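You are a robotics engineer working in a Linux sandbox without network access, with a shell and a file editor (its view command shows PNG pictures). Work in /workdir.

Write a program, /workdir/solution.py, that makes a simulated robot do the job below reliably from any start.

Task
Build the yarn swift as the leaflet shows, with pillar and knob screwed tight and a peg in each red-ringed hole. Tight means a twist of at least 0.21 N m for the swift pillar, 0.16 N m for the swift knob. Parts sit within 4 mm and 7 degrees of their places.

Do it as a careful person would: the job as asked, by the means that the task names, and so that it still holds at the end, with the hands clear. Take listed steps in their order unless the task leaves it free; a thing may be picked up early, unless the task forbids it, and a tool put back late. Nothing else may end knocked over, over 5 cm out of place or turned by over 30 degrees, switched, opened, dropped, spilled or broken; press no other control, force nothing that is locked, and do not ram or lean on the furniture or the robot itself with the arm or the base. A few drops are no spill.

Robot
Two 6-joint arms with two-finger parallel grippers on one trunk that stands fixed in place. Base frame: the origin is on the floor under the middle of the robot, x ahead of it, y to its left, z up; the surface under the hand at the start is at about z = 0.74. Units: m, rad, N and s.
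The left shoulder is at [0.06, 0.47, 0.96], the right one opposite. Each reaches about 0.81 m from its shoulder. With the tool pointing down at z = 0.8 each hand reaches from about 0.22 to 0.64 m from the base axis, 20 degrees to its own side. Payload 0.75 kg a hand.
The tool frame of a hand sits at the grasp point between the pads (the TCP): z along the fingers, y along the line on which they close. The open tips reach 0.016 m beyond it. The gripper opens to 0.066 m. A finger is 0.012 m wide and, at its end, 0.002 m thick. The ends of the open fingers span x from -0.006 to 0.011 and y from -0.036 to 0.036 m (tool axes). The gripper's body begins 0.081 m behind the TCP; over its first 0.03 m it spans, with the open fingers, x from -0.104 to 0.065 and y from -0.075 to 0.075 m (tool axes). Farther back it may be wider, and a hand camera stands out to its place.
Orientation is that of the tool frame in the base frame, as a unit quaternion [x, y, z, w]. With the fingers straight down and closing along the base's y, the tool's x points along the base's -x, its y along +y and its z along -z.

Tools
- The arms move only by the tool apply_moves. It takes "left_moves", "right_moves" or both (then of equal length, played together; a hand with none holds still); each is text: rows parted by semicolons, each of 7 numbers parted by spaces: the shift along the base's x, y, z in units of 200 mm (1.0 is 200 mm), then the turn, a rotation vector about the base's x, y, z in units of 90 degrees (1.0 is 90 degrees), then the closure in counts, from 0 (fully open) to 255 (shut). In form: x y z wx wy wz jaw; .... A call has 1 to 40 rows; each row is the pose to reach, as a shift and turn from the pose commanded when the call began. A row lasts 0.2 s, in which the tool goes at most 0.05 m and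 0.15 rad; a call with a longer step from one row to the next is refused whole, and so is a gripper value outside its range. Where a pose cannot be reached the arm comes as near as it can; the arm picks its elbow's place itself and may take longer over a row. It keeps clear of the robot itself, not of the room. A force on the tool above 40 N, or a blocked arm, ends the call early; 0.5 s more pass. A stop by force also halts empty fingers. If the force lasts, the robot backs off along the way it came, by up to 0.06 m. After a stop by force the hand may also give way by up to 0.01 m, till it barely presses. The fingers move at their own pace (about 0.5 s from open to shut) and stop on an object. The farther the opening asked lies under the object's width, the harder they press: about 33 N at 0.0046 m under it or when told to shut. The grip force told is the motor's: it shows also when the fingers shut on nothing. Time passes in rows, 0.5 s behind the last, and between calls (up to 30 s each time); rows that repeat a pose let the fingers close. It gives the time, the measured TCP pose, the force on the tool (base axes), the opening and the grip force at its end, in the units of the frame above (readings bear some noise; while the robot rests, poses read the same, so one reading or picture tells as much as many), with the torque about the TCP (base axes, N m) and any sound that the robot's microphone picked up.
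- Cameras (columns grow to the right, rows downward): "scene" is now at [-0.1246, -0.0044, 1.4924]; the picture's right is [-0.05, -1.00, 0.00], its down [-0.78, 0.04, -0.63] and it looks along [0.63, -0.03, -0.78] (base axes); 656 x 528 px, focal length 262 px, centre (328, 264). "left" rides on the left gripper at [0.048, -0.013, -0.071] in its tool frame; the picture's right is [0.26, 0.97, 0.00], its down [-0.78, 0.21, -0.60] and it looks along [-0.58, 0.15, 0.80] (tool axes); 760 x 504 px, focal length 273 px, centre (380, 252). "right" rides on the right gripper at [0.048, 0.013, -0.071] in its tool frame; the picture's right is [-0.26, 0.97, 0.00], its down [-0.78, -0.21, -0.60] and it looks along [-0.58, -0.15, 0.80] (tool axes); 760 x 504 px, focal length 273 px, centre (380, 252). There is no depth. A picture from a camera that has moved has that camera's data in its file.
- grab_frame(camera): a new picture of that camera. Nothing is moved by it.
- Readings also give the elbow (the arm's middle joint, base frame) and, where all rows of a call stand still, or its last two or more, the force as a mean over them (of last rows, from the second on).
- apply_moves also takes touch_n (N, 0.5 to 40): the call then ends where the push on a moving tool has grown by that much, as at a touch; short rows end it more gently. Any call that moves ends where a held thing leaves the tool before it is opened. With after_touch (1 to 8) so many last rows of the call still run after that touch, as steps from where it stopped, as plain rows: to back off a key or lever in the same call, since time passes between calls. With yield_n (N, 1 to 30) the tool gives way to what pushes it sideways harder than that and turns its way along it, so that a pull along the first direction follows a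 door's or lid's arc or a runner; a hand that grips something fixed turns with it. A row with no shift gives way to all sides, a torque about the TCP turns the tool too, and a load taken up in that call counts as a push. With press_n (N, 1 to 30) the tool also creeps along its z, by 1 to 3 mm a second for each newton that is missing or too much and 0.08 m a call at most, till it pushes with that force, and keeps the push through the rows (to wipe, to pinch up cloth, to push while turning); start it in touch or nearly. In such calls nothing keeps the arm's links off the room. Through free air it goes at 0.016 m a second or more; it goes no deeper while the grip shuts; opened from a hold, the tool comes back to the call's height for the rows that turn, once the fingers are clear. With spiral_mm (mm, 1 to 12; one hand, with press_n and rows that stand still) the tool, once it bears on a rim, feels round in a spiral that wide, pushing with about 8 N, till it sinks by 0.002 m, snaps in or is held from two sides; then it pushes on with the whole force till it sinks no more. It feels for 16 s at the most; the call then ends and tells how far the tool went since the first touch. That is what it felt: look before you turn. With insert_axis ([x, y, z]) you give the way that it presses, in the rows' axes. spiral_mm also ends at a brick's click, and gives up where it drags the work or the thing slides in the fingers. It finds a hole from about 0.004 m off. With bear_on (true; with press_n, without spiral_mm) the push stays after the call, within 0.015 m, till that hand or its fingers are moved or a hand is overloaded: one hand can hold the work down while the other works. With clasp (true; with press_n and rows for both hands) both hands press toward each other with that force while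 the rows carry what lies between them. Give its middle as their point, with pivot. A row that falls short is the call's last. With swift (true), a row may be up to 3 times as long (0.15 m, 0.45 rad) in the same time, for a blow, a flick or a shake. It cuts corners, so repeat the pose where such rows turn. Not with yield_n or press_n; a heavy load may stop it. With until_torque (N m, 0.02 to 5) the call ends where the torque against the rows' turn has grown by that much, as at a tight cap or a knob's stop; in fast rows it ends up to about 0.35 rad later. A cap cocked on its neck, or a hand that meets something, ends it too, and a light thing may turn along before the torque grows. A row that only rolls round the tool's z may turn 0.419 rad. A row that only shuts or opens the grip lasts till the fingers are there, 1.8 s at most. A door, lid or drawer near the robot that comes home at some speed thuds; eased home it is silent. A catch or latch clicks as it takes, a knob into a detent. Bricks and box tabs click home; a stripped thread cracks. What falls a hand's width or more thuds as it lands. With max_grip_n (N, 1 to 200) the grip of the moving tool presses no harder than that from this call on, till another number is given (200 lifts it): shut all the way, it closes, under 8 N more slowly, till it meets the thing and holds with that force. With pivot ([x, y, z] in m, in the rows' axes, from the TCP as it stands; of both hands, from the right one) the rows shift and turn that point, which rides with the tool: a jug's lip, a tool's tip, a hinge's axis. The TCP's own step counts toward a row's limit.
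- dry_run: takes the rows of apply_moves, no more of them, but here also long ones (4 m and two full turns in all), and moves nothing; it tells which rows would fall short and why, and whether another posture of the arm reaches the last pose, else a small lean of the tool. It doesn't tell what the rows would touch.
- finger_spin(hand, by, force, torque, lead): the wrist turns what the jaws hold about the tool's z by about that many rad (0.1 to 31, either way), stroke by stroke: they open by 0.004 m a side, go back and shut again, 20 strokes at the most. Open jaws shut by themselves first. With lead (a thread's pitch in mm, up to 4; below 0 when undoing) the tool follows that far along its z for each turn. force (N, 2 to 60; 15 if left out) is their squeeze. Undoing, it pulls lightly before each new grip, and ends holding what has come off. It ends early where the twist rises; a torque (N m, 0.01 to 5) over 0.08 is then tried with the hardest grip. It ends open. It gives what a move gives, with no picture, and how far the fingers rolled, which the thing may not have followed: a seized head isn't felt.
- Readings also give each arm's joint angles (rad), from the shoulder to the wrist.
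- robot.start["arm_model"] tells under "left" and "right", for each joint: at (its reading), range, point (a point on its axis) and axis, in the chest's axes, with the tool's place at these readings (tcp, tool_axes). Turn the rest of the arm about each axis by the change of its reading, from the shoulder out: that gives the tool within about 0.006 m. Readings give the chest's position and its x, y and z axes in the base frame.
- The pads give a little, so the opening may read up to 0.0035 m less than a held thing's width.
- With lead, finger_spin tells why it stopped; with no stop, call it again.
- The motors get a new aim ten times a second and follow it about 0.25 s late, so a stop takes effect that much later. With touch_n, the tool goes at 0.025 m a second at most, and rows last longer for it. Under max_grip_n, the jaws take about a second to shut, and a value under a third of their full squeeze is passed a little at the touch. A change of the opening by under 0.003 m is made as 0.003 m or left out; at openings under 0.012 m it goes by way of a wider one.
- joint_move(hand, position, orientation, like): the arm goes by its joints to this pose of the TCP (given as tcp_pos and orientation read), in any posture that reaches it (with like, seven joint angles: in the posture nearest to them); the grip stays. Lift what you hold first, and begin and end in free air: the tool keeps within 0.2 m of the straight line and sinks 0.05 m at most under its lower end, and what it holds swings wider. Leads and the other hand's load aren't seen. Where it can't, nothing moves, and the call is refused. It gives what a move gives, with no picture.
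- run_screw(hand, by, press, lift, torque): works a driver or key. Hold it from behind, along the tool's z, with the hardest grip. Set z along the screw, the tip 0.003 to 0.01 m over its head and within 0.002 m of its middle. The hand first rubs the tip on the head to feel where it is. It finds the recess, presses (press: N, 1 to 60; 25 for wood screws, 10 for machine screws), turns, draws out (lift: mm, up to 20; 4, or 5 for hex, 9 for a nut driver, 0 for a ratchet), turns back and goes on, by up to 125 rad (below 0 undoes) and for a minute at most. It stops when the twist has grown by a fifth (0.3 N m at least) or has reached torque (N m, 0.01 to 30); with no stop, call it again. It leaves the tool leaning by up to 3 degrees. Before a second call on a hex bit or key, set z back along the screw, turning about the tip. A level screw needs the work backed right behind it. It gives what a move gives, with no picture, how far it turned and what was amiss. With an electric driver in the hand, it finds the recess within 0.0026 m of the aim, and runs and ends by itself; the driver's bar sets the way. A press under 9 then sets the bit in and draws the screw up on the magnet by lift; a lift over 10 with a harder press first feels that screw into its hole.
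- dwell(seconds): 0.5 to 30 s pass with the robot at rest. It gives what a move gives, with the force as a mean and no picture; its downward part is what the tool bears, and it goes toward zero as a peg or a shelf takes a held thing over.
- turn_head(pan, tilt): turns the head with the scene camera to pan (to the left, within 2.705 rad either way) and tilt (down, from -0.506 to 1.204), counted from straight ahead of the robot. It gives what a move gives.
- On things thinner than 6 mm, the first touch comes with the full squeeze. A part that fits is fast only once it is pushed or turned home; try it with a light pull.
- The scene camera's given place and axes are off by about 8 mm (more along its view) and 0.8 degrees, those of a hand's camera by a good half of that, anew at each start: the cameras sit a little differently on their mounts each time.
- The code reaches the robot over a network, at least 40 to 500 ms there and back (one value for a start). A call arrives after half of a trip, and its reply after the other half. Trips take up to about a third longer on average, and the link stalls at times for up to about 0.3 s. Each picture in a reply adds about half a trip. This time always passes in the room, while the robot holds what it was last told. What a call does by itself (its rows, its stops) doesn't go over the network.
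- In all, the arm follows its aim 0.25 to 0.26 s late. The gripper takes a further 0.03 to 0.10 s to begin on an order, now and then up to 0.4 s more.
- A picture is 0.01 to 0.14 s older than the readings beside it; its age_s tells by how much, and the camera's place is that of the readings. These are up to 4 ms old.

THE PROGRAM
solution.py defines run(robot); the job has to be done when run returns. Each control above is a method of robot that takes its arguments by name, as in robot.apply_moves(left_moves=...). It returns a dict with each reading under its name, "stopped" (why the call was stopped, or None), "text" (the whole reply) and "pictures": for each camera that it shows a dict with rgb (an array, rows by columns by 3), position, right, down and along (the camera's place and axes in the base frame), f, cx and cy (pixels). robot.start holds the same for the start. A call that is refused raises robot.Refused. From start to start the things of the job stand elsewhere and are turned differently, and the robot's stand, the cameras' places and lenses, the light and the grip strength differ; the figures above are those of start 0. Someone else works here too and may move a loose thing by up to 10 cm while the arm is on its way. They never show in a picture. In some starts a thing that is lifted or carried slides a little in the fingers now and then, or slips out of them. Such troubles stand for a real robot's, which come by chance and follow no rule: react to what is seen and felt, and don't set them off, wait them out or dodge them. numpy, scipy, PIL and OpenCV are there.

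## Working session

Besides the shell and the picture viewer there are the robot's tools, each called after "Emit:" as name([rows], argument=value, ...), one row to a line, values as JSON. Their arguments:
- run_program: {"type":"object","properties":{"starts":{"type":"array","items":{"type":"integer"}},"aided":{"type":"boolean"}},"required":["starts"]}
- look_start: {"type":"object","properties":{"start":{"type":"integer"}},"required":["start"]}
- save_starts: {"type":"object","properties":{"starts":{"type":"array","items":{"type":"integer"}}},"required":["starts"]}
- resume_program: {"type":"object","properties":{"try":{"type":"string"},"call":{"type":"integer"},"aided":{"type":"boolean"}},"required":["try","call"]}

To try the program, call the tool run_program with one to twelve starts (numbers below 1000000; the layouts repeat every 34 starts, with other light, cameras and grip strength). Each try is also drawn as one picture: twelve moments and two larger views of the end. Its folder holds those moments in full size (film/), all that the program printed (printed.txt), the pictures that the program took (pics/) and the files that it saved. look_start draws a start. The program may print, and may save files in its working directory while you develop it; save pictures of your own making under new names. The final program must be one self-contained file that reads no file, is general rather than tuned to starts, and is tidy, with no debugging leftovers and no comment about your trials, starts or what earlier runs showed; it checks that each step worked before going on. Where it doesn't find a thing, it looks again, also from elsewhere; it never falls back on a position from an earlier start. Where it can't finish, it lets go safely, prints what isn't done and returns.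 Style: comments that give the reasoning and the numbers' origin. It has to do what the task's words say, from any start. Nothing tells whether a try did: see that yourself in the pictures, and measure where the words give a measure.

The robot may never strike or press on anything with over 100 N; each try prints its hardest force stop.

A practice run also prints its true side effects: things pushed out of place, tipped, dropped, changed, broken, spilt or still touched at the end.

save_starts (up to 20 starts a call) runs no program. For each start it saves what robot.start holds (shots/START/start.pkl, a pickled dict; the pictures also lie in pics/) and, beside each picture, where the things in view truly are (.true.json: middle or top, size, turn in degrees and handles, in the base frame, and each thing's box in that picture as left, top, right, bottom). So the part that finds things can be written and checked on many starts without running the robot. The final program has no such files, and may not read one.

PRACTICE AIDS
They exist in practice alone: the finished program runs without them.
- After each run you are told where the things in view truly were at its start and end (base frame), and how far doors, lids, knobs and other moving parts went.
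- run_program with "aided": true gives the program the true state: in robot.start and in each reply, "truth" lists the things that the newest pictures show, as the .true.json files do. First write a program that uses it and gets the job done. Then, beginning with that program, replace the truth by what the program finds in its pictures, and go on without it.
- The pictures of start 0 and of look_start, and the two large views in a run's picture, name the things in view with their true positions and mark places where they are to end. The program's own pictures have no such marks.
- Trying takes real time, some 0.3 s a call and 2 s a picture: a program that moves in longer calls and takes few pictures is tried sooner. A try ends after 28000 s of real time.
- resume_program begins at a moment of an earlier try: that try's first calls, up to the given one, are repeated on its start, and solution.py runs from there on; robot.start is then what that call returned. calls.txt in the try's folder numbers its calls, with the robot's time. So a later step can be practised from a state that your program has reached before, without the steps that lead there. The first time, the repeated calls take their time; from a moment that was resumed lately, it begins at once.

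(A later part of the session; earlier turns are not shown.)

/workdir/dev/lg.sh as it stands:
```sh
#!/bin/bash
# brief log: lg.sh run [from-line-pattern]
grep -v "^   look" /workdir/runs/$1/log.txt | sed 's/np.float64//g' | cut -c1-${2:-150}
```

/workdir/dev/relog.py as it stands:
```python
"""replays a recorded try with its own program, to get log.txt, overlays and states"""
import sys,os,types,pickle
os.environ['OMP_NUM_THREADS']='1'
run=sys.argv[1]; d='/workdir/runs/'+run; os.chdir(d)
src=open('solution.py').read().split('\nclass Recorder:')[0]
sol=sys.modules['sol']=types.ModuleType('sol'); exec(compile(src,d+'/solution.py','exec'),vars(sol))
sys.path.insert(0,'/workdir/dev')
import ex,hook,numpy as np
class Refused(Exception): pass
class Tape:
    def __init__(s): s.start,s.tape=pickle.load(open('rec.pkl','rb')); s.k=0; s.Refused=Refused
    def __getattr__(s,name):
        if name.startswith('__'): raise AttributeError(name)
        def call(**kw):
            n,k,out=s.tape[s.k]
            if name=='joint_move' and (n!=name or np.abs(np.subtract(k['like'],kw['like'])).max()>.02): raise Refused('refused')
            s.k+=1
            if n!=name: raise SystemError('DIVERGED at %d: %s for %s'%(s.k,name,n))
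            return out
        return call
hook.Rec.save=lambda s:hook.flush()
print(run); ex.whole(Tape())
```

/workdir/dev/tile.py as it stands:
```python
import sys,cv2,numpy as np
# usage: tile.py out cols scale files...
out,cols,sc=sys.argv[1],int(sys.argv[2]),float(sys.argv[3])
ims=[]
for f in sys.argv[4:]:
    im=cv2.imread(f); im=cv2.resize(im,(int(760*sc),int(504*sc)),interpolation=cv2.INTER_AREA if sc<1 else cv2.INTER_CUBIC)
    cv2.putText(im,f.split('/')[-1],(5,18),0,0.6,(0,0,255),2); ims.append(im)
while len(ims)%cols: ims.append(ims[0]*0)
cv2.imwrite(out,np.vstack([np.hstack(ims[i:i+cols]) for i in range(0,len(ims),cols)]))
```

Emit:
run_program(starts=[82,86,96,55,57,58,60,63,64,65,66,67])

```text
start 82: the program ran to its end; ended at 957 s after 624 calls; force stops 0; side effects: none; picture: runs/038_start82/film.png
truly, at the start (base frame, m): 
truly, at the end (base frame, m): studded swift foot middle [0.407, -0.072, 0.757], turned 71.0 degrees; cross foot middle [0.407, -0.072, 0.751], turned 161.0 degrees; swift arm middle [0.407, -0.072, 0.83], turned -65.0 degrees; swift arm middle [0.407, -0.072, 0.83], turned 25.0 degrees; yarn peg middle [0.511, -0.024, 0.872], turned 54.0 degrees; yarn peg middle [0.456, -0.175, 0.872], turned -136.0 degrees; yarn peg middle [0.304, -0.121, 0.872], turned -62.0 degrees; yarn peg middle [0.358, 0.031, 0.872], turned -81.0 degrees; swift pillar middle [0.407, -0.072, 0.807], turned 139.0 degrees; swift knob middle [0.407, -0.072, 0.852], turned 88.0 degrees; peg block middle [0.501, 0.252, 0.75], turned -58.0 degrees
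Trouble: the right arm did not get there: stopped in row 7 (right hand): the held thing left the tool; the commanded pose is now the measured one.
Done: the feet crossed.
Done: the pillar screwed tight.
Done: the ring put on.
Done: the lower arm put on.
Done: the upper arm put on.
Done: the knob screwed tight.
Done: the arms set to their angle.
Done: the pegs put in.
Done: the arms' angle checked.
The yarn swift is built.

start 86: the program ran to its end; ended at 796 s after 547 calls; force stops 0; side effects: none; picture: runs/038_start86/film.png
truly, at the start (base frame, m): 
truly, at the end (base frame, m): studded swift foot middle [0.409, -0.068, 0.757], turned -77.0 degrees; cross foot middle [0.409, -0.068, 0.751], turned 13.0 degrees; bearing ring middle [0.409, -0.068, 0.816], turned -91.0 degrees; swift arm middle [0.409, -0.068, 0.83], turned 148.0 degrees; swift arm middle [0.409, -0.068, 0.83], turned 58.0 degrees; yarn peg middle [0.386, 0.324, 0.793], turned -59.0 degrees; yarn peg middle [0.412, 0.281, 0.793], turned -59.0 degrees; yarn peg middle [0.437, 0.237, 0.793], turned -59.0 degrees; yarn peg middle [0.462, 0.194, 0.793], turned -59.0 degrees; swift pillar middle [0.409, -0.068, 0.807], turned 62.0 degrees; swift knob middle [0.261, 0.04, 0.752], turned -19.0 degrees; peg block middle [0.424, 0.259, 0.75], turned -59.0 degrees
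Trouble: the right camera does not show the lower arm where it should be.
Done: the feet crossed.
Done: the pillar screwed tight.
Done: the ring put on.
Done: the lower arm put on.
Done: the upper arm put on.
Trouble: the left camera does not show the knob where it should be.
Trouble: the left camera does not show the knob where it should be.
Trouble: the left camera does not show the knob where it should be.
Trouble: the left camera does not show the knob where it should be.
Trouble: the left camera does not show the knob where it should be.
Trouble: the left camera does not show the knob where it should be.
Trouble: the left camera does not show the knob where it should be.
Trouble: the left camera does not show the knob where it should be.
Not done: the knob screwed tight, the arms set to their angle, the pegs put in, the arms' angle checked.

start 96: the program ran to its end; ended at 1216 s after 701 calls; force stops 0; side effects: none; picture: runs/038_start96/film.png
truly, at the start (base frame, m): studded swift foot middle [0.492, -0.204, 0.757], turned -150.0 degrees; cross foot middle [0.413, -0.528, 0.751], turned -6.0 degrees; bearing ring middle [0.458, 0.317, 0.744], turned -102.0 degrees; swift arm middle [0.397, -0.339, 0.749], turned 4.0 degrees; swift arm middle [0.44, -0.422, 0.749], turned -2.0 degrees; yarn peg middle [0.354, 0.243, 0.793], turned -62.0 degrees; yarn peg middle [0.377, 0.199, 0.793], turned -62.0 degrees; yarn peg middle [0.4, 0.154, 0.793], turned -62.0 degrees; yarn peg middle [0.423, 0.11, 0.793], turned -62.0 degrees; swift pillar middle [0.309, 0.352, 0.756], turned 77.0 degrees; swift knob middle [0.429, -0.014, 0.752], turned -54.0 degrees; peg block middle [0.388, 0.176, 0.75], turned -62.0 degrees; leaflet middle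 [0.78, -0.076, 0.873], turned -91.0 degrees
truly, at the end (base frame, m): studded swift foot middle [0.375, -0.146, 0.757], turned -80.0 degrees; cross foot middle [0.376, -0.146, 0.751], turned 10.0 degrees; swift arm middle [0.375, -0.146, 0.83], turned -36.0 degrees; swift arm middle [0.375, -0.146, 0.83], turned 54.0 degrees; yarn peg middle [0.442, -0.053, 0.872], turned 25.0 degrees; yarn peg middle [0.309, -0.239, 0.872], turned 12.0 degrees; yarn peg middle [0.283, -0.079, 0.872], turned 56.0 degrees; yarn peg middle [0.468, -0.212, 0.872], turned -64.0 degrees; swift pillar middle [0.375, -0.146, 0.807], turned 122.0 degrees; swift knob middle [0.375, -0.146, 0.852], turned -50.0 degrees
Trouble: the right arm did not get there: stopped in row 9 (right hand): the held thing left the tool; the commanded pose is now the measured one.
Done: the feet crossed.
Done: the pillar screwed tight.
Done: the ring put on.
Done: the lower arm put on.
Done: the upper arm put on.
Done: the knob screwed tight.
Done: the arms set to their angle.
Done: the pegs put in.
Done: the arms' angle checked.
The yarn swift is built.

start 55: the program ran to its end; ended at 2417 s after 1714 calls; force stops 0; side effects: none; picture: runs/038_start55/film.png
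truly, at the start (base frame, m): studded swift foot middle [0.492, -0.039, 0.757], turned 59.0 degrees; cross foot middle [0.54, -0.436, 0.751], turned 10.0 degrees; bearing ring middle [0.421, 0.299, 0.744], turned 130.0 degrees; swift arm middle [0.347, -0.136, 0.749], turned 95.0 degrees; swift arm middle [0.447, -0.345, 0.749], turned -6.0 degrees; yarn peg middle [0.566, 0.267, 0.793], turned -72.0 degrees; yarn peg middle [0.582, 0.219, 0.793], turned -72.0 degrees; yarn peg middle [0.597, 0.172, 0.793], turned -72.0 degrees; yarn peg middle [0.612, 0.124, 0.793], turned -72.0 degrees; swift pillar middle [0.321, 0.119, 0.756], turned 18.0 degrees; swift knob middle [0.504, 0.494, 0.752], turned 48.0 degrees; peg block middle [0.589, 0.195, 0.75], turned -72.0 degrees
truly, at the end (base frame, m): studded swift foot middle [0.366, -0.052, 0.757], turned -8.0 degrees; cross foot middle [0.367, -0.052, 0.751], turned 83.0 degrees; swift arm middle [0.366, -0.052, 0.83], turned 35.0 degrees; swift arm middle [0.367, -0.052, 0.83], turned 125.0 degrees; yarn peg middle [0.46, 0.013, 0.872], turned -44.0 degrees; yarn peg middle [0.612, 0.124, 0.793], turned -112.0 degrees; yarn peg middle [0.273, -0.117, 0.872], turned -160.0 degrees; yarn peg middle [0.432, -0.145, 0.872], turned -138.0 degrees; swift pillar middle [0.366, -0.052, 0.807], turned -1.0 degrees; swift knob middle [0.366, -0.052, 0.852], turned -158.0 degrees
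Trouble: the right camera does not show the lower arm where it should be.
Done: the feet crossed.
Done: the pillar screwed tight.
Done: the ring put on.
Done: the lower arm put on.
Done: the upper arm put on.
Done: the knob screwed tight.
Done: the arms set to their angle.
Trouble: the left camera does not show the upper arm where it should be.
Trouble: the upper arm is nowhere to be seen.
Trouble: the right camera does not show the peg 3 where it should be.
Trouble: the upper arm is nowhere to be seen.
Trouble: the upper arm is nowhere to be seen.
Trouble: the upper arm is nowhere to be seen.
Trouble: the upper arm is nowhere to be seen.
Trouble: the upper arm is nowhere to be seen.
Not done: the pegs put in, the arms' angle checked.

start 57: the program ran to its end; ended at 1635 s after 989 calls; force stops 0; side effects: swift pillar on the floor; picture: runs/038_start57/film.png
truly, at the start (base frame, m): 
truly, at the end (base frame, m): studded swift foot middle [0.372, 0.012, 0.757], turned -123.0 degrees; cross foot middle [0.372, 0.012, 0.751], turned 147.0 degrees; bearing ring middle [0.394, 0.238, 0.744], turned 16.0 degrees; swift arm middle [0.492, -0.292, 0.749], turned 153.0 degrees; swift arm middle [0.413, -0.353, 0.749], turned -18.0 degrees; yarn peg middle [0.56, 0.369, 0.793], turned -116.0 degrees; yarn peg middle [0.538, 0.324, 0.793], turned -116.0 degrees; yarn peg middle [0.516, 0.279, 0.793], turned -116.0 degrees; yarn peg middle [0.494, 0.234, 0.793], turned -116.0 degrees; swift knob middle [0.624, 0.112, 0.752], turned 133.0 degrees; peg block middle [0.527, 0.302, 0.75], turned -116.0 degrees
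Done: the feet crossed.
Trouble: the left arm did not get there: stopped in row 7 (left hand): the held thing left the tool; the commanded pose is now the measured one.
Trouble: the pillar is nowhere to be seen.
Trouble: the pillar is nowhere to be seen.
Trouble: the pillar is nowhere to be seen.
Trouble: the pillar is nowhere to be seen.
Trouble: the pillar is nowhere to be seen.
Trouble: the pillar is nowhere to be seen.
Trouble: the pillar is nowhere to be seen.
Not done: the pillar screwed tight, the ring put on, the lower arm put on, the upper arm put on, the knob screwed tight, the arms set to their angle, the pegs put in, the arms' angle checked.

start 58: the program ran to its end; ended at 904 s after 636 calls; force stops 0; side effects: none; picture: runs/038_start58/film.png
truly, at the start (base frame, m): studded swift foot middle [0.488, -0.16, 0.757], turned -77.0 degrees; cross foot middle [0.565, -0.408, 0.751], turned 9.0 degrees; bearing ring middle [0.293, 0.019, 0.744], turned -176.0 degrees; swift arm middle [0.394, -0.101, 0.749], turned -92.0 degrees; swift arm middle [0.551, -0.327, 0.749], turned -5.0 degrees; yarn peg middle [0.365, 0.403, 0.793], turned -63.0 degrees; yarn peg middle [0.388, 0.359, 0.793], turned -63.0 degrees; yarn peg middle [0.411, 0.314, 0.793], turned -63.0 degrees; yarn peg middle [0.434, 0.27, 0.793], turned -63.0 degrees; swift pillar middle [0.324, 0.151, 0.756], turned 141.0 degrees; swift knob middle [0.422, 0.163, 0.752], turned 32.0 degrees; peg block middle [0.399, 0.336, 0.75], turned -63.0 degrees; leaflet middle [0.733, 0.021, 0.873], turned -97.0 degrees
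truly, at the end (base frame, m): studded swift foot middle [0.387, -0.084, 0.757], turned -174.0 degrees; cross foot middle [0.387, -0.084, 0.751], turned 96.0 degrees; swift arm middle [0.386, -0.084, 0.83], turned -130.0 degrees; swift arm middle [0.386, -0.084, 0.83], turned -41.0 degrees; yarn peg middle [0.3, -0.009, 0.872], turned 126.0 degrees; yarn peg middle [0.46, 0.004, 0.872], turned 142.0 degrees; yarn peg middle [0.472, -0.158, 0.872], turned 20.0 degrees; yarn peg middle [0.313, -0.171, 0.872], turned 129.0 degrees; swift pillar middle [0.387, -0.084, 0.807], turned 54.0 degrees; swift knob middle [0.387, -0.084, 0.852], turned -111.0 degrees; peg block middle [0.399, 0.337, 0.75], turned -62.0 degrees
Done: the feet crossed.
Done: the pillar screwed tight.
Done: the ring put on.
Done: the lower arm put on.
Done: the upper arm put on.
Done: the knob screwed tight.
Done: the arms set to their angle.
Done: the pegs put in.
Done: the arms' angle checked.
The yarn swift is built.

start 60: the program ran to its end; ended at 949 s after 666 calls; force stops 0; side effects: none; picture: runs/038_start60/film.png
truly, at the start (base frame, m): 
truly, at the end (base frame, m): studded swift foot middle [0.386, -0.082, 0.757], turned -68.0 degrees; cross foot middle [0.386, -0.082, 0.751], turned 23.0 degrees; swift arm middle [0.386, -0.082, 0.83], turned -23.0 degrees; swift arm middle [0.386, -0.083, 0.83], turned 66.0 degrees; yarn peg middle [0.34, -0.187, 0.872], turned -35.0 degrees; yarn peg middle [0.432, 0.022, 0.872], turned -55.0 degrees; yarn peg middle [0.282, -0.037, 0.872], turned -127.0 degrees; yarn peg middle [0.49, -0.128, 0.872], turned 171.0 degrees; swift pillar middle [0.386, -0.082, 0.807], turned 155.0 degrees; swift knob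 middle [0.386, -0.082, 0.852], turned 36.0 degrees; peg block middle [0.536, 0.29, 0.75], turned -93.0 degrees
Done: the feet crossed.
Trouble: the left arm did not get there: stopped in row 9 (left hand): the held thing left the tool; the commanded pose is now the measured one.
Done: the pillar screwed tight.
Done: the ring put on.
Done: the lower arm put on.
Done: the upper arm put on.
Done: the knob screwed tight.
Done: the arms set to their angle.
Done: the pegs put in.
Done: the arms' angle checked.
The yarn swift is built.

start 63: the program ran to its end; ended at 1256 s after 682 calls; force stops 0; side effects: none; picture: runs/038_start63/film.png
truly, at the start (base frame, m): studded swift foot middle [0.489, -0.159, 0.757], turned 85.0 degrees; cross foot middle [0.576, -0.551, 0.751], turned -26.0 degrees; bearing ring middle [0.557, 0.248, 0.744], turned 13.0 degrees; swift arm middle [0.473, -0.332, 0.749], turned 3.0 degrees; swift arm middle [0.521, -0.409, 0.749], turned 5.0 degrees; yarn peg middle [0.469, 0.213, 0.793], turned -102.0 degrees; yarn peg middle [0.459, 0.164, 0.793], turned -102.0 degrees; yarn peg middle [0.449, 0.115, 0.793], turned -102.0 degrees; yarn peg middle [0.439, 0.066, 0.793], turned -102.0 degrees; swift pillar middle [0.397, -0.076, 0.756], turned 46.0 degrees; swift knob middle [0.529, 0.408, 0.752], turned 76.0 degrees; peg block middle [0.454, 0.14, 0.75], turned -102.0 degrees
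truly, at the end (base frame, m): studded swift foot middle [0.384, -0.141, 0.757], turned 68.0 degrees; cross foot middle [0.385, -0.141, 0.751], turned -22.0 degrees; swift arm middle [0.384, -0.142, 0.83], turned -69.0 degrees; swift arm middle [0.384, -0.142, 0.83], turned 22.0 degrees; yarn peg middle [0.279, -0.185, 0.872], turned -54.0 degrees; yarn peg middle [0.343, -0.035, 0.872], turned -7.0 degrees; yarn peg middle [0.425, -0.248, 0.872], turned 80.0 degrees; yarn peg middle [0.49, -0.098, 0.872], turned -125.0 degrees; swift pillar middle [0.384, -0.141, 0.807], turned -77.0 degrees; swift knob middle [0.384, -0.141, 0.852], turned -100.0 degrees
Trouble: the right arm did not get there: stopped in row 5 (right hand): the held thing left the tool; the commanded pose is now the measured one.
Done: the feet crossed.
Done: the pillar screwed tight.
Done: the ring put on.
Done: the lower arm put on.
Done: the upper arm put on.
Done: the knob screwed tight.
Done: the arms set to their angle.
Done: the pegs put in.
Done: the arms' angle checked.
The yarn swift is built.

start 64: the program ran to its end; ended at 880 s after 625 calls; force stops 0; side effects: none; picture: runs/038_start64/film.png
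truly, at the start (base frame, m): studded swift foot middle [0.404, -0.105, 0.757], turned -16.0 degrees; cross foot middle [0.487, -0.489, 0.751], turned 27.0 degrees; bearing ring middle [0.358, 0.013, 0.744], turned -136.0 degrees; swift arm middle [0.398, -0.282, 0.749], turned -7.0 degrees; swift arm middle [0.439, -0.375, 0.749], turned -3.0 degrees; yarn peg middle [0.571, 0.233, 0.793], turned -113.0 degrees; yarn peg middle [0.552, 0.187, 0.793], turned -113.0 degrees; yarn peg middle [0.533, 0.14, 0.793], turned -113.0 degrees; yarn peg middle [0.513, 0.094, 0.793], turned -113.0 degrees; swift pillar middle [0.325, 0.077, 0.756], turned 8.0 degrees; swift knob middle [0.375, 0.214, 0.752], turned -78.0 degrees; peg block middle [0.542, 0.163, 0.75], turned -113.0 degrees
truly, at the end (base frame, m): studded swift foot middle [0.385, -0.127, 0.757], turned -25.0 degrees; cross foot middle [0.385, -0.127, 0.751], turned 66.0 degrees; swift arm middle [0.385, -0.127, 0.83], turned 21.0 degrees; swift arm middle [0.385, -0.126, 0.83], turned 111.0 degrees; yarn peg middle [0.491, -0.085, 0.872], turned -64.0 degrees; yarn peg middle [0.344, -0.02, 0.872], turned -147.0 degrees; yarn peg middle [0.279, -0.168, 0.872], turned 140.0 degrees; yarn peg middle [0.426, -0.233, 0.872], turned -37.0 degrees; swift pillar middle [0.385, -0.127, 0.807], turned 131.0 degrees; swift knob middle [0.385, -0.127, 0.852], turned 24.0 degrees
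Done: the feet crossed.
Done: the pillar screwed tight.
Done: the ring put on.
Done: the lower arm put on.
Done: the upper arm put on.
Done: the knob screwed tight.
Done: the arms set to their angle.
Done: the pegs put in.
Done: the arms' angle checked.
The yarn swift is built.

start 65: the program ran to its end; ended at 960 s after 653 calls; force stops 0; side effects: none; picture: runs/038_start65/film.png
truly, at the start (base frame, m): 
truly, at the end (base frame, m): studded swift foot middle [0.394, -0.069, 0.757], turned 55.0 degrees; cross foot middle [0.394, -0.069, 0.751], turned -35.0 degrees; swift arm middle [0.394, -0.069, 0.83], turned 101.0 degrees; swift arm middle [0.394, -0.069, 0.83], turned -169.0 degrees; yarn peg middle [0.416, -0.181, 0.872], turned -47.0 degrees; yarn peg middle [0.372, 0.043, 0.872], turned -95.0 degrees; yarn peg middle [0.282, -0.09, 0.872], turned 116.0 degrees; yarn peg middle [0.506, -0.048, 0.872], turned 160.0 degrees; swift pillar middle [0.394, -0.069, 0.807], turned 165.0 degrees; swift knob middle [0.394, -0.069, 0.852], turned 107.0 degrees; peg block middle [0.562, 0.277, 0.75], turned -99.0 degrees
Done: the feet crossed.
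Done: the pillar screwed tight.
Done: the ring put on.
Done: the lower arm put on.
Done: the upper arm put on.
Done: the knob screwed tight.
Done: the arms set to their angle.
Done: the pegs put in.
Done: the arms' angle checked.
The yarn swift is built.

start 66: the program ran to its end; ended at 559 s after 324 calls; force stops 0; side effects: none; picture: runs/038_start66/film.png
truly, at the start (base frame, m): 
truly, at the end (base frame, m): 
Done: the feet crossed.
Trouble: the right camera does not show the pillar where it should be.
Done: the pillar screwed tight.
Done: the ring put on.
Trouble: no hand can take the lower arm where it has to go.
Trouble: no hand can take the lower arm where it has to go.
Trouble: no hand can take the lower arm where it has to go.
Trouble: no hand can take the lower arm where it has to go.
Trouble: no hand can take the lower arm where it has to go.
Trouble: no hand can take the lower arm where it has to go.
Trouble: no hand can take the lower arm where it has to go.
Trouble: no hand can take the lower arm where it has to go.
Not done: the lower arm put on, the upper arm put on, the knob screwed tight, the arms set to their angle, the pegs put in, the arms' angle checked.

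start 67: the program ran to its end; ended at 935 s after 633 calls; force stops 0; side effects: none; picture: runs/038_start67/film.png
truly, at the start (base frame, m): studded swift foot middle [0.459, -0.079, 0.757], turned -13.0 degrees; cross foot middle [0.519, -0.445, 0.751], turned 15.0 degrees; bearing ring middle [0.549, 0.086, 0.744], turned -12.0 degrees; swift arm middle [0.423, -0.241, 0.749], turned -172.0 degrees; swift arm middle [0.447, -0.337, 0.749], turned 4.0 degrees; yarn peg middle [0.52, 0.397, 0.793], turned -85.0 degrees; yarn peg middle [0.525, 0.347, 0.793], turned -85.0 degrees; yarn peg middle [0.529, 0.297, 0.793], turned -85.0 degrees; yarn peg middle [0.534, 0.247, 0.793], turned -85.0 degrees; swift pillar middle [0.368, 0.106, 0.756], turned 60.0 degrees; swift knob middle [0.39, 0.189, 0.752], turned -134.0 degrees; peg block middle [0.527, 0.322, 0.75], turned -85.0 degrees
truly, at the end (base frame, m): studded swift foot middle [0.376, -0.079, 0.757], turned 148.0 degrees; cross foot middle [0.376, -0.078, 0.751], turned 58.0 degrees; swift arm middle [0.376, -0.079, 0.83], turned -165.0 degrees; swift arm middle [0.376, -0.079, 0.83], turned 106.0 degrees; yarn peg middle [0.486, -0.049, 0.872], turned -17.0 degrees; yarn peg middle [0.266, -0.108, 0.872], turned -82.0 degrees; yarn peg middle [0.344, 0.031, 0.872], turned -49.0 degrees; yarn peg middle [0.407, -0.188, 0.872], turned 164.0 degrees; swift pillar middle [0.376, -0.079, 0.807], turned 47.0 degrees; swift knob middle [0.376, -0.079, 0.852], turned -25.0 degrees; peg block middle [0.526, 0.322, 0.75], turned -83.0 degrees
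Done: the feet crossed.
Done: the pillar screwed tight.
Done: the ring put on.
Done: the lower arm put on.
Done: the upper arm put on.
Done: the knob screwed tight.
Done: the arms set to their angle.
Done: the pegs put in.
Done: the arms' angle checked.
The yarn swift is built.
```

```bash
cd /workdir; export OMP_NUM_THREADS=1; cat dev/mc.out; grep -c . dev/m0.txt; grep "\*\*\|{" dev/m0.txt | cut -c1-260; (python3 dev/relog.py 038_start57 >/dev/null 2>&1; python3 dev/relog.py 038_start86 > /dev/null 2>&1) & (python3 dev/relog.py 038_start66 >/dev/null 2>&1; python3 dev/relog.py 038_start55 >/dev/null 2>&1) ; wait
```

```text
bad ['226', '294']
102
226 61s hub [ 0.49 -0.1 ] ?lower ?upper Rupper-25 Rfoot+0 Rcross+20 {8x pillar} ** the pillar screwed tight
294 29s hub [ 0.5  -0.11] ?lower ?upper moved:lower Rupper-25 Lupper+20(2.4)~8 Rfoot+0 Rcross+20 Rpillar+999(3.0) Rpillar+55 Rring+35 Rlower+0 {8x upper arm} ** the upper arm put on
```

```bash
cd /workdir; echo 57; dev/lg.sh 038_start57 140 | sed -n '9,32p'; echo 86;  dev/lg.sh 038_start86 140 | grep -A14 "Done: the upper"; grep -A40 "Done: the upper" runs/038_start86/log.txt | grep look | cut -c1-220 | head -14
```

```text
57
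   site [0.37 0.01] 58 foot studded foot at [ 538.5 -120.2  739.8] yaw 57.0 tilt 0.1
>> clear_away #31 t=48 lower arm
>> clasp #31 t=48 right lower arm grip(lean 0 at [34.  0. 22.])
   shut 29.2 miss [ 0.2 -0.3  0.4 -2.9  0.3  0.4]
>> put_away #43 t=82 right
>> put_down #43 t=82 right T[ 493. -292.  740.] z[0. 0. 1.]
>> clasp #50 t=98 right studded foot grip(lean 0 at [-30.   0.  22.])
   shut 35.4 miss [ 0.8  0.1  1.3 -1.8  2.3 -1.8]
>> put_down #60 t=114 right T[371.  13. 740.] z[0. 0. 1.]
>> clasp #68 t=131 right cross foot grip(lean 0 at [34.  0. 22.])
   shut 35.4 miss [ 0.3 -0.3 -0.2 -1.4  2.4  0.2]
>> insert #77 t=145 right seat(studded foot [371.  12. 740.])
   lined up #85 [-0.3  0.2  0.4  0.7  0.7 -0.4]
   sunk #89 0.2 F [-2.3, -5.2, 2.3]
   inserted [('cross', (0.2))]
== checkpoint 94 t=179
Done: the feet crossed.
>> find #97 t=184 pillar
>> clasp #100 t=188 left pillar grip(lean 55 at [-5.  0. 31.])
   shut 28.6 miss [ 0.3  0.2  0.2  0.8 -2.   2.5]
>> insert #109 t=204 left seat(studded foot [371.  11. 762.])
   !! call 111 apply_moves stopped in row 7 (left hand): the held thing left the tool; the commanded pose is now the measured one {'stopped 
Trouble: the left arm did not get there: stopped in row 7 (left hand): the held thing left the tool; the commanded pose is now the measured 
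>> free_hands #111 t=214 
86
Done: the upper arm put on.
>> clasp #433 t=612 left knob grip(lean 50 at [-9.  0. 21.])
Trouble: the left camera does not show the knob where it should be.
>> free_hands #436 t=620 
>> find #441 t=627 knob
>> clasp #445 t=632 left knob grip(lean 50 at [-9.  0. 21.])
Trouble: the left camera does not show the knob where it should be.
>> free_hands #449 t=641 
>> find #454 t=649 knob
>> clasp #458 t=653 left knob grip(lean 50 at [-9.  0. 21.])
Trouble: the left camera does not show the knob where it should be.
>> free_hands #462 t=662 
>> find #467 t=670 studded foot
>> find #471 t=674 peg block
>> find #476 t=681 knob
   look 433 H leaflet 100/98/73 z0.4 d0.3 | foot 98/95/81 z0.4 d0.4 | block 100/98/98 z0.2 d0.2 | knob 100/95/93 z0.1 d0.1
   look 436 l upper 100/96/75 z1.4 d1.6 | lower 96/97/66 z1.2 d0.6 | **foot 56/91/99 z1.1 d0.5 | cross 92/91/99 z1.8 d0.8 | pillar 83/71/92 z1.1 d0.4
   look 441 H leaflet 100/98/74 z0.3 d0.1 | foot 98/95/80 z0.2 d0.2 | block 98/96/97 z0.2 d0.2 | knob 100/95/96 z0.1 d0.1
   look 445 l knob 91/88/77 z0.7 d1.0 | lower 96/97/62 z0.6 d0.5 | upper 94/94/70 z1.0 d0.3 | foot 96/97/98 z1.2 d0.7 | cross 92/98/95 z1.1 d0.3 | block 100/98/98 z0.3 d0.1 | p1 100/93/94 z0.8 d0.3 | pillar 93/88/75 z0.3
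   look 449 l lower 96/97/67 z0.6 d0.4 | upper 94/94/61 z0.2 d0.1 | **foot 55/77/99 z0.9 d0.3 | cross 92/92/100 z1.2 d0.5 | pillar 92/77/97 z1.2 d0.5
   look 454 H leaflet 100/98/73 z0.2 d0.1 | foot 100/97/80 z0.2 d0.2 | block 100/98/97 z0.2 d0.2 | knob 100/95/97 z0.1 d0.1
   look 458 l knob 97/93/75 z0.7 d0.9 | lower 94/94/63 z0.5 d0.3 | upper 95/95/73 z0.5 d0.1 | foot 97/98/98 z0.8 d0.4 | cross 92/97/94 z0.9 d0.2 | block 100/98/99 z0.3 d0.1 | p1 100/92/94 z0.7 d0.3 | pillar 95/91/79 z0.5
   look 462 l lower 97/97/66 z0.5 d0.5 | upper 96/95/63 z0.4 d0.1 | foot 62/83/99 z0.9 d0.4 | cross 96/95/100 z0.9 d0.4 | pillar 85/72/95 z1.0 d0.3
   look 467 H leaflet 98/96/73 z0.8 d11.3 | foot 96/95/78 z0.2 d2.2 | block 100/98/97 z0.3 d3.8 | knob 100/95/96 z0.2 d2.7
   look 471 r foot 84/89/90 z1.1 d11.7 | lower 88/98/63 z2.6 d4.7 | upper 97/97/89 z1.9 d0.2 | cross 91/88/98 z0.8 d0.2 | **pillar 60/42/89 z0.8 d0.1 | knob 74/67/80 z0.5 d2.2
   look 476 l block 94/95/98 z0.7 d8.0 | cross 100/86/94 z0.6 d2.6 | p3 99/96/89 z0.8 d0.3 | p4 99/95/87 z1.0 d0.6 | p2 99/98/88 z0.9 d0.2 | p1 100/91/50 z0.2 d0.1
   look 479 l knob 94/88/80 z1.3 d4.2 | lower 91/91/64 z1.1 d1.0 | upper 93/94/72 z0.5 d0.2 | foot 97/96/97 z0.7 d0.3 | cross 93/95/94 z0.8 d0.2 | block 98/98/98 z0.6 d0.7 | p1 100/94/93 z0.6 d0.3 | pillar 97/91/72 z0.6 
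   look 483 l lower 96/97/67 z1.5 d1.2 | upper 95/94/63 z0.4 d0.1 | foot 73/92/99 z0.8 d0.3 | cross 89/92/100 z0.8 d0.3 | pillar 95/81/97 z1.2 d0.4
   look 488 H leaflet 100/98/73 z0.4 d0.2 | foot 94/94/72 z0.5 d0.8 | block 100/98/97 z0.4 d0.7 | knob 100/95/96 z0.2 d0.6
```

```bash
cd /workdir; echo 66; dev/lg.sh 038_start66 140 | sed -n '9,22p'; echo 55;  grep -A70 "Done: the arms set" runs/038_start55/log.txt | cut -c1-200 | sed 's/np.float64//g'
```

```text
66
   site [ 0.46 -0.1 ] 72 foot studded foot at [490.  -15.4 739.7] yaw 4.2 tilt 0.1
>> clasp #33 t=51 right studded foot grip(lean 20 at [-35.   0.  22.])
   shut 35.4 miss [-0.8  0.3 -1.4 -4.2  3.4  1.4]
>> put_down #44 t=79 right T[ 455. -104.  740.] z[0. 0. 1.]
>> clasp #52 t=100 right cross foot grip(lean 0 at [34.  0. 22.])
   shut 35.4 miss [-1.6 -0.3 -1.  -0.9  4.6  0.9]
>> insert #64 t=118 right seat(studded foot [ 457. -105.  740.])
   lined up #75 [-0.8 -0.5 -1.1 -2.6  1.1  1.8]
   sunk #80 0.0 F [-7.6, -7.4, 4.7]
   inserted [('cross', (0.2))]
== checkpoint 85 t=155
Done: the feet crossed.
>> find #87 t=158 pillar
>> clasp #90 t=162 right pillar grip(lean -42 at [ 8.  0. 28.])
55
Done: the arms set to their angle.
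   look 510 H leaflet 100/98/79 z0.4 d0.4 | foot 100/98/88 z0.3 d0.4 | block 98/95/97 z0.4 d0.4
>> clasp #510 t=748 left peg 4 grip(lean 55 at [-6.  0. 56.])
   look 513 l block 100/97/100 z0.7 d1.1 | p4 98/93/99 z0.8 d0.6 | p3 100/98/98 z1.4 d0.2 | p2 100/99/97 z1.4 d0.4 | p1 100/97/91 z0.8 d0.2
   look 515 l block 100/98/100 z0.9 d0.4 | p4 98/92/92 z1.6 d0.8 | p3 96/98/94 z1.1 d0.3 | p2 96/96/93 z1.5 d0.4 | p1 98/94/95 z1.0 d0.4
   look 517 l block 100/98/99 z2.0 d1.0 | **p4 78/49/86 z2.9 d1.0 | p3 100/98/86 z1.7 d0.5 | p2 93/93/92 z1.1 d0.3 | p1 97/93/99 z0.2 d0.1 | p4 84/72/81 z2.2 d1.6
   shut 14.6 miss [-1.2  1.5 -0.7  9.   4.4  4.1]
   look 521 l block 98/97/99 z1.3 d2.6 | p4 94/90/96 z1.2 d1.5 | p3 99/98/87 z1.7 d0.8 | p2 93/92/90 z1.2 d0.4 | p1 89/87/99 z0.7 d0.3
>> insert #521 t=763 left seat(upper arm [ 447. -166.  824.])
   look 524 l upper 100/94/99 z1.2 d1.7 | p4 92/86/95 z0.7 d0.2
   look 526 l upper 97/96/86 z1.4 d0.8 | p4 94/89/94 z0.4 d0.1
   lined up #529 [ 0.1  0.  -0.9  2.9 -0.9 -5.1]
   sunk #532 0.0 F [1.1, -1.1, 1.2]
   look 533 l upper 84/91/99 z1.5 d1.3 | p4 94/86/93 z0.6 d0.1
   look 537 l p4 96/97/99 z0.7 d1.3
   inserted [('p4', (-0.1))]
>> clasp #537 t=787 left peg 3 grip(lean 40 at [-3.  0. 56.])
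   look 542 l block 100/99/99 z1.0 d1.5 | p3 97/95/98 z0.7 d0.3 | p2 97/95/95 z1.0 d0.4 | p1 100/98/95 z0.9 d0.3
   look 544 l block 100/99/99 z1.3 d0.6 | p3 98/95/91 z0.8 d0.3 | p2 100/99/92 z1.0 d0.3 | p1 99/97/92 z0.9 d0.3
   look 546 l block 98/99/99 z1.2 d0.6 | p3 100/98/76 z1.6 d0.5 | p2 99/97/88 z0.9 d0.3 | p1 100/97/98 z0.7 d0.2
   shut 14.6 miss [ 0.3  0.1 -0.   1.6  1.3  5. ]
   look 550 l block 99/98/99 z0.8 d1.1 | p3 83/81/88 z1.2 d0.8 | p2 100/99/93 z1.1 d0.6 | p1 100/98/99 z0.8 d0.3
>> insert #550 t=804 left seat(lower arm [ 285. -139.  824.])
   look 554 l upper 93/97/96 z1.1 d1.4 | lower 100/99/88 z2.2 d1.2 | p3 83/84/72 z0.6 d0.1 | cross 76/95/98 z1.7 d1.3 | p4 98/94/97 z1.0 d0.5 | **knob 58/47/82 z2.2 d1.0
   look 556 l upper 96/97/94 z1.2 d0.9 | lower 99/99/90 z1.3 d0.3 | p3 80/80/68 z0.6 d0.1 | **pillar 62/32/81 z1.6 d0.8 | p4 100/88/95 z0.1 d0.1 | knob 69/55/79 z2.1 d0.9
   lined up #562 [ 0.4 -0.9  0.3 -5.5  0.6  1.6]
   sunk #565 -1.0 F [1.0, -0.5, 1.9]
   look 566 l upper 98/96/87 z1.2 d1.0 | lower 97/97/97 z1.9 d0.8 | cross 77/84/84 z3.8 d1.9 | p3 90/89/46 z0.6 d0.1 | pillar 70/58/52 z1.8 d0.8 | **knob 62/41/70 z0.7 d0.2
   look 570 l lower 100/99/91 z1.0 d0.8 | upper 99/98/96 z0.7 d0.2 | cross 100/93/100 z0.8 d0.5 | p3 96/91/84 z1.7 d0.5 | p4 93/88/95 z0.3 d0.1 | knob 67/58/82 z1.4 d0.6
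   inserted [('p3', (0.3))]
>> clasp #570 t=836 left peg 1 grip(lean 25 at [-1.  0. 57.])
   look 575 l block 100/99/99 z1.9 d2.4 | p1 92/85/96 z2.7 d1.4 | p2 96/93/97 z1.8 d0.6
   look 577 l block 100/99/99 z2.2 d1.2 | p1 90/81/97 z1.9 d0.5 | p2 100/92/93 z1.4 d0.4
   look 579 l block 100/99/99 z1.4 d0.6 | p1 92/92/91 z1.5 d0.5 | p2 97/76/91 z1.0 d0.3
   shut 14.6 miss [-0.8 -0.1 -0.6  2.4  4.7 -4.3]
   look 583 l p1 90/80/82 z0.5 d0.1 | block 100/99/99 z1.3 d0.9 | **p2 100/6/69 z0.9 d0.3
>> insert #583 t=853 left seat(lower arm [469.  -5. 825.])
   look 587 l lower 99/99/82 z1.3 d1.0 | upper 100/99/87 z0.8 d0.1 | p1 89/79/81 z0.9 d0.1 | foot 99/97/99 z0.9 d0.5 | **cross 48/0/51 z0.8 d0.2 | block 100/97/99 z1.3 d1.5 | knob 97/92/81 z2.4 d0.9
   look 589 l lower 100/99/85 z1.7 d0.8 | upper 100/98/79 z0.6 d0.2 | p1 88/81/81 z0.4 d0.1 | foot 100/95/99 z1.0 d0.4 | block 100/97/99 z0.8 d0.4 | knob 86/71/91 z1.4 d0.5
   lined up #595 [-0.6 -1.2  0.2 -2.6  1.3 -1.3]
   sunk #598 9.4 F [0.5, -0.1, 6.3]
   sunk #600 0.8 F [0.8, -0.4, 1.9]
   look 601 l **lower 94/96/93 z7.4 d1.4 | lower 99/99/92 z1.8 d0.7 | upper 100/96/77 z0.5 d0.1 | foot 98/92/96 z0.6 d0.4 | p1 74/59/77 z2.6 d0.2 | block 100/97/99 z0.4 d0.3 | **knob 73/46/94 z1.2 d0.
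   look 605 l **lower 67/80/86 z5.6 d3.3 | upper 99/98/91 z4.4 d1.1 | **p1 56/25/76 z2.7 d0.1 | foot 99/97/91 z1.2 d1.0 | block 98/98/99 z0.5 d0.4 | p4 76/73/97 z2.1 d0.6 | p1 86/77/87 z0.6 d2.4
   look 607 l **lower 56/69/84 z5.6 d1.7 | upper 100/99/81 z1.6 d0.5 | foot 94/91/83 z0.9 d0.4 | p1 83/74/85 z0.6 d0.1 | block 100/98/99 z0.9 d0.4
   lined up #613 [ 0.9 -0.1  0.7 -2.7 -1.1  3.3]
   sunk #616 -0.3 F [-2.6, 3.4, 2.1]
   look 617 l lower 99/99/88 z2.5 d1.0 | upper 97/94/77 z2.9 d0.1 | foot 100/91/98 z1.4 d0.7 | p1 90/84/77 z0.5 d0.1 | block 100/98/98 z1.0 d0.7 | knob 96/69/84 z2.5 d1.4
   look 621 l **lower 87/94/85 z6.8 d2.4 | lower 98/97/87 z1.6 d0.6 | upper 100/99/87 z1.9 d1.1 | foot 99/97/98 z0.4 d0.2 | p1 99/98/92 z1.5 d0.4 | block 100/98/99 z0.9 d0.6 | p4 81/75/97 z1.1 d0.4
   inserted [('p1', (-0.2))]
>> clasp #621 t=912 left peg 2 grip(lean 25 at [-1.  0. 57.])
   look 626 l block 98/97/96 z1.6 d1.7 | p2 89/84/87 z1.8 d0.7
   look 628 l block 99/99/98 z0.7 d0.3 | p2 91/86/88 z1.9 d0.6
   look 630 l block 100/99/98 z1.6 d0.7 | p2 94/92/70 z2.1 d0.6
   shut 14.6 miss [-0.   0.4 -1.1  4.2 -1.1  2.8]
   look 634 l block 100/99/99 z0.6 d0.5 | p2 87/83/80 z1.1 d0.7
>> insert #634 t=928 left seat(upper arm [313.  20. 824.])
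   look 636 l lower 99/99/87 z1.0 d0.3 | upper 100/99/82 z0.8 d0.4 | p2 85/84/74 z0.7 d0.2 | foot 98/99/97 z1.8 d1.1 | cross 97/96/96 z4.1 d3.1
   look 638 l lower 100/98/96 z0.7 d0.2 | upper 100/99/87 z1.7 d0.7 | p2 86/84/75 z0.5 d0.1 | foot 87/98/96 z1.4 d0.6 | cross 96/96/98 z1.4 d0.6
   lined up #639 [-0.4  0.1  0.9 -4.7 -2.1  0.2]
   sunk #642 0.8 F [-0.8, 0.4, 8.1]
   look 643 l **upper 80/81/91 z6.1 d2.2 | upper 99/99/91 z1.9 d0.3 | **p2 47/54/49 z1.3 d0.2 | foot 86/98/92 z1.1 d0.7 | cross 99/99/98 z1.2 d0.5 | block 100/95/99 z3.0 d2.5 | p2 89/84/70 z0.7 d3.6
   look 647 l **upper 41/45/92 z5.1 d3.8 | **lower 0/45/41 z1.9 d3.1 | **p2 31/35/49 z1.2 d0.3 | **foot 0/5/46 z0.1 d0.2 | **cross 0/28/47 z2.0 d3.1 | **p3 0/0/48 z0.0 d0.0 | **pillar 0/21/28 z2.7 d4.
Trouble: the left camera does not show the upper arm where it should be.
>> free_hands #647 t=951 
>> put_away #648 t=953 left
>> insert #648 t=953 left seat(peg block [613. 120. 744.])
   look 652 l block 100/98/99 z1.2 d1.4 | p2 90/91/80 z1.3 d0.1 | **lower 65/56/90 z5.2 d2.5 | **foot 0/7/26 z0.5 d0.6 | **cross 0/0/0 z0.1 d0.1
   look 654 l block 100/99/99 z0.7 d0.3 | p2 85/85/66 z1.1 d0.2 | **foot 0/6/22 z0.2 d0.2
   lined up #658 [-0.1 -0.1  0.3 -0.4 -0.1  0.3]
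   sunk #660 15.2 F [-6.2, 3.4, 6.6]
```

```bash
cd /workdir; grep -A110 "Trouble: the left camera does not show the upper arm" runs/038_start55/log.txt | tail -102 | cut -c1-230 | sed 's/np.float64//g' | head -48; python3 dev/tile.py dev/t.png 3 0.62 runs/038_start55/ov/638.jpg runs/038_start55/ov/643.jpg runs/038_start55/ov/647.jpg runs/038_start86/ov/436.jpg runs/038_start86/ov/445.jpg runs/038_start57/ov/109.jpg
```

```text
   look 664 l block 99/99/99 z0.8 d0.7 | p2 91/87/61 z1.5 d0.2 | **foot 0/59/43 z4.6 d4.9
   look 668 l block 100/98/99 z0.4 d0.4 | **lower 71/76/84 z5.0 d2.0 | p2 100/97/94 z1.9 d0.8 | **foot 0/11/21 z0.1 d0.1
   inserted [('p2', (0.5))]
   look 672 H leaflet 100/98/79 z0.4 d0.4 | **foot 0/24/46 z0.2 d0.2 | block 100/98/98 z0.6 d0.6
>> find #672 t=996 studded foot
   look 676 r **foot 0/7/10 z0.2 d0.4 | **upper 44/63/66 z6.6 d4.4 | **lower 0/15/29 z0.4 d0.2 | **cross 0/4/12 z0.4 d0.8 | **p3 0/31/8 z1.9 d4.1 | **p4 0/25/3 z0.7 d1.5 | **pillar 0/5/0 z0.1 d0.1 | **p1 0/32/21 z0.7 d2.0 | **knob
   look 683 l **foot 0/7/13 z1.4 d2.7 | **upper 43/64/76 z3.2 d3.5 | **lower 46/60/59 z6.1 d9.6 | **cross 0/4/28 z0.8 d1.4 | block 100/86/96 z0.4 d0.6 | **p1 0/0/84 z0.0 d0.0 | **p4 82/47/95 z4.7 d11.1 | **knob 0/29/30 z0.9 d0.9
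   look 687 H **foot 0/24/46 z0.1 d0.1 | **?foot 0/32/21 z0.3 d2.2
   look 691 l **foot 35/52/63 z1.6 d2.0 | **?foot 0/11/19 z0.9 d7.2 | **upper 31/37/68 z1.9 d0.8 | **lower 36/36/78 z7.2 d12.1 | **cross 31/47/56 z1.3 d1.0 | **p3 48/61/88 z6.7 d14.7 | **p4 100/22/95 z3.0 d9.5 | **knob 35/38/51 z0
   look 698 r **foot 0/2/0 z0.3 d0.5 | **upper 67/72/91 z7.2 d3.7 | **lower 0/10/38 z1.2 d0.3 | **p3 20/10/37 z3.4 d10.1 | **cross 0/2/26 z0.5 d0.9 | **knob 0/13/16 z2.2 d3.5
   look 705 l **foot 0/36/29 z0.6 d1.1 | **?foot 0/13/28 z2.4 d25.3 | **upper 0/45/46 z2.5 d1.3 | **lower 0/17/46 z4.7 d7.6 | **cross 0/5/28 z0.1 d0.2 | block 98/98/99 z0.6 d0.6 | **p1 82/83/94 z6.4 d17.9 | p1 84/82/94 z4.4 d14.6 
   look 710 r **foot 0/0/49 z0.0 d0.0 | **?foot 53/26/59 z1.8 d8.8 | **lower 31/28/54 z2.5 d2.6 | **upper 0/45/44 z1.7 d1.0 | **cross 0/4/19 z0.1 d0.1 | p1 84/75/91 z2.2 d2.9 | p2 100/98/96 z1.2 d1.5 | **knob 0/24/45 z2.7 d2.3
   look 716 r **foot 0/16/25 z2.0 d4.6 | **?foot 59/55/66 z4.0 d39.4 | **lower 0/29/38 z2.6 d0.9 | **upper 62/66/58 z6.3 d4.1 | **cross 0/35/33 z1.4 d3.0 | **p3 0/13/15 z1.9 d3.9 | **p4 0/7/0 z0.3 d0.4 | **pillar 0/8/0 z0.1 d0.2 |
   look 721 l **upper 42/53/66 z4.9 d5.0 | **lower 0/6/41 z3.2 d2.7 | **cross 0/13/0 z0.4 d0.7 | **p3 13/11/36 z0.4 d0.6 | **p4 0/0/70 z0.0 d0.0 | **knob 0/2/28 z1.1 d1.9
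   look 727 r **foot 0/15/33 z2.2 d4.3 | **lower 0/16/34 z2.8 d4.0 | **upper 47/60/57 z6.6 d4.6 | **cross 0/22/35 z3.4 d6.0 | **pillar 13/9/67 z0.4 d0.7 | **knob 0/28/43 z1.2 d1.9
   look 732 l foot 89/89/98 z3.6 d6.5 | **p1 58/34/98 z2.6 d2.5
>> find #732 t=1081 upper arm
   look 736 r **lower 26/24/51 z3.6 d2.8 | **upper 47/66/63 z6.5 d4.1 | **foot 0/10/35 z0.4 d0.8 | **cross 0/5/28 z1.2 d2.5 | **p3 0/27/7 z0.9 d1.9 | **p4 0/24/7 z0.6 d1.4 | p1 73/64/90 z1.5 d1.9 | **knob 0/9/19 z0.3 d0.2 | **uppe
   look 740 l **upper 46/60/56 z3.8 d1.6 | **lower 28/24/64 z3.1 d4.3 | **foot 0/37/30 z1.6 d3.2 | **cross 0/7/35 z0.5 d0.9 | p1 91/86/91 z0.8 d1.0 | **pillar 0/15/0 z0.0 d0.0 | **p4 0/27/18 z0.2 d0.3 | **p3 0/7/7 z0.2 d0.4 | **kn
   look 743 H **?upper 70/34/53 z1.2 d14.8
   look 747 l **?upper 25/11/61 z1.9 d14.6 | **lower 28/23/66 z3.6 d6.9 | **foot 36/51/66 z1.5 d2.2 | **cross 0/26/40 z0.2 d0.2 | **p3 96/88/97 z8.0 d15.0 | **p3 96/89/97 z5.1 d13.8 | **pillar 0/39/0 z1.2 d1.8 | **ring 19/16/0 z0.
   look 754 r **?upper 20/17/83 z3.0 d30.8 | **lower 0/14/35 z2.3 d2.8 | **foot 0/8/28 z1.2 d2.3 | **cross 0/44/18 z0.9 d1.7 | **p3 0/33/23 z2.8 d4.7 | **pillar 0/7/0 z0.1 d0.2 | **knob 0/17/23 z1.0 d1.7 | **ring 0/0/0 z0.0 d0.0
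   look 760 l **?upper 0/39/83 z1.7 d18.9 | **lower 44/47/68 z2.5 d3.2 | block 100/95/99 z0.8 d1.3 | **foot 0/37/16 z0.3 d0.4 | **cross 0/3/37 z0.5 d0.5 | p1 91/88/95 z3.3 d1.7 | p2 100/96/98 z0.8 d0.3
   look 764 r **?upper 54/47/83 z1.2 d14.6 | **lower 31/25/72 z3.4 d3.7 | **foot 0/2/35 z0.1 d0.2 | **cross 15/5/50 z0.4 d0.7 | p1 87/79/94 z1.2 d1.5 | p2 100/97/93 z1.1 d1.0
   look 769 r **?upper 62/22/95 z2.1 d7.4 | **lower 37/31/57 z2.2 d2.8 | **foot 0/28/28 z2.1 d4.7 | **cross 0/32/35 z2.3 d5.1 | **p3 0/14/1 z1.1 d2.9 | **pillar 0/5/6 z0.0 d0.1 | **ring 19/0/0 z0.1 d0.3 | **knob 0/39/12 z0.3 d0.6
   look 774 l **?upper 22/20/75 z2.6 d21.1 | **lower 0/12/17 z1.7 d2.5 | **cross 0/0/0 z0.0 d0.0 | **p3 0/12/0 z1.6 d3.7 | **knob 0/6/0 z0.7 d1.1
   look 780 r **?upper 41/40/87 z1.8 d11.8 | **lower 26/20/63 z3.2 d3.3 | **foot 0/16/9 z1.5 d2.8 | **cross 0/3/24 z0.0 d0.1 | **pillar 0/3/31 z0.3 d0.4 | **ring 6/6/0 z0.3 d0.5
   look 784 l **?upper 60/44/95 z1.6 d12.6
   look 790 r **?upper 14/11/79 z1.7 d21.3 | lower 96/90/89 z1.9 d1.8 | **cross 0/7/0 z0.8 d0.9
   look 796 l block 97/99/99 z1.6 d2.3 | **foot 0/0/100 z0.0 d0.0 | **cross 2/3/62 z0.1 d0.2 | p2 100/98/91 z0.9 d0.5
   look 802 r lower 92/78/96 z1.6 d1.4 | **cross 0/10/44 z0.2 d0.1 | block 89/91/98 z1.9 d1.3 | p2 93/69/95 z0.9 d0.5
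   look 808 l block 100/95/98 z0.4 d0.7 | p2 92/92/97 z2.1 d0.5
   look 813 r block 99/98/99 z1.2 d2.2 | p2 100/98/92 z1.5 d0.7
   look 817 r 
   look 821 r **?upper 37/25/56 z0.8 d9.0
   look 824 r 
   look 828 l block 100/99/98 z1.7 d1.7 | p2 97/92/95 z1.5 d0.7
   look 832 r 
   look 836 l **?upper 40/20/72 z1.4 d8.8
   look 839 l block 99/98/99 z1.6 d3.5
   look 843 r 
   look 846 r 
   look 850 l 
   look 854 r 
   look 858 l **?upper 33/28/94 z1.6 d16.6
   look 861 l **?upper 37/17/51 z1.5 d15.7
   look 864 l **?upper 0/14/33 z1.5 d18.0
Trouble: the upper arm is nowhere to be seen.
```

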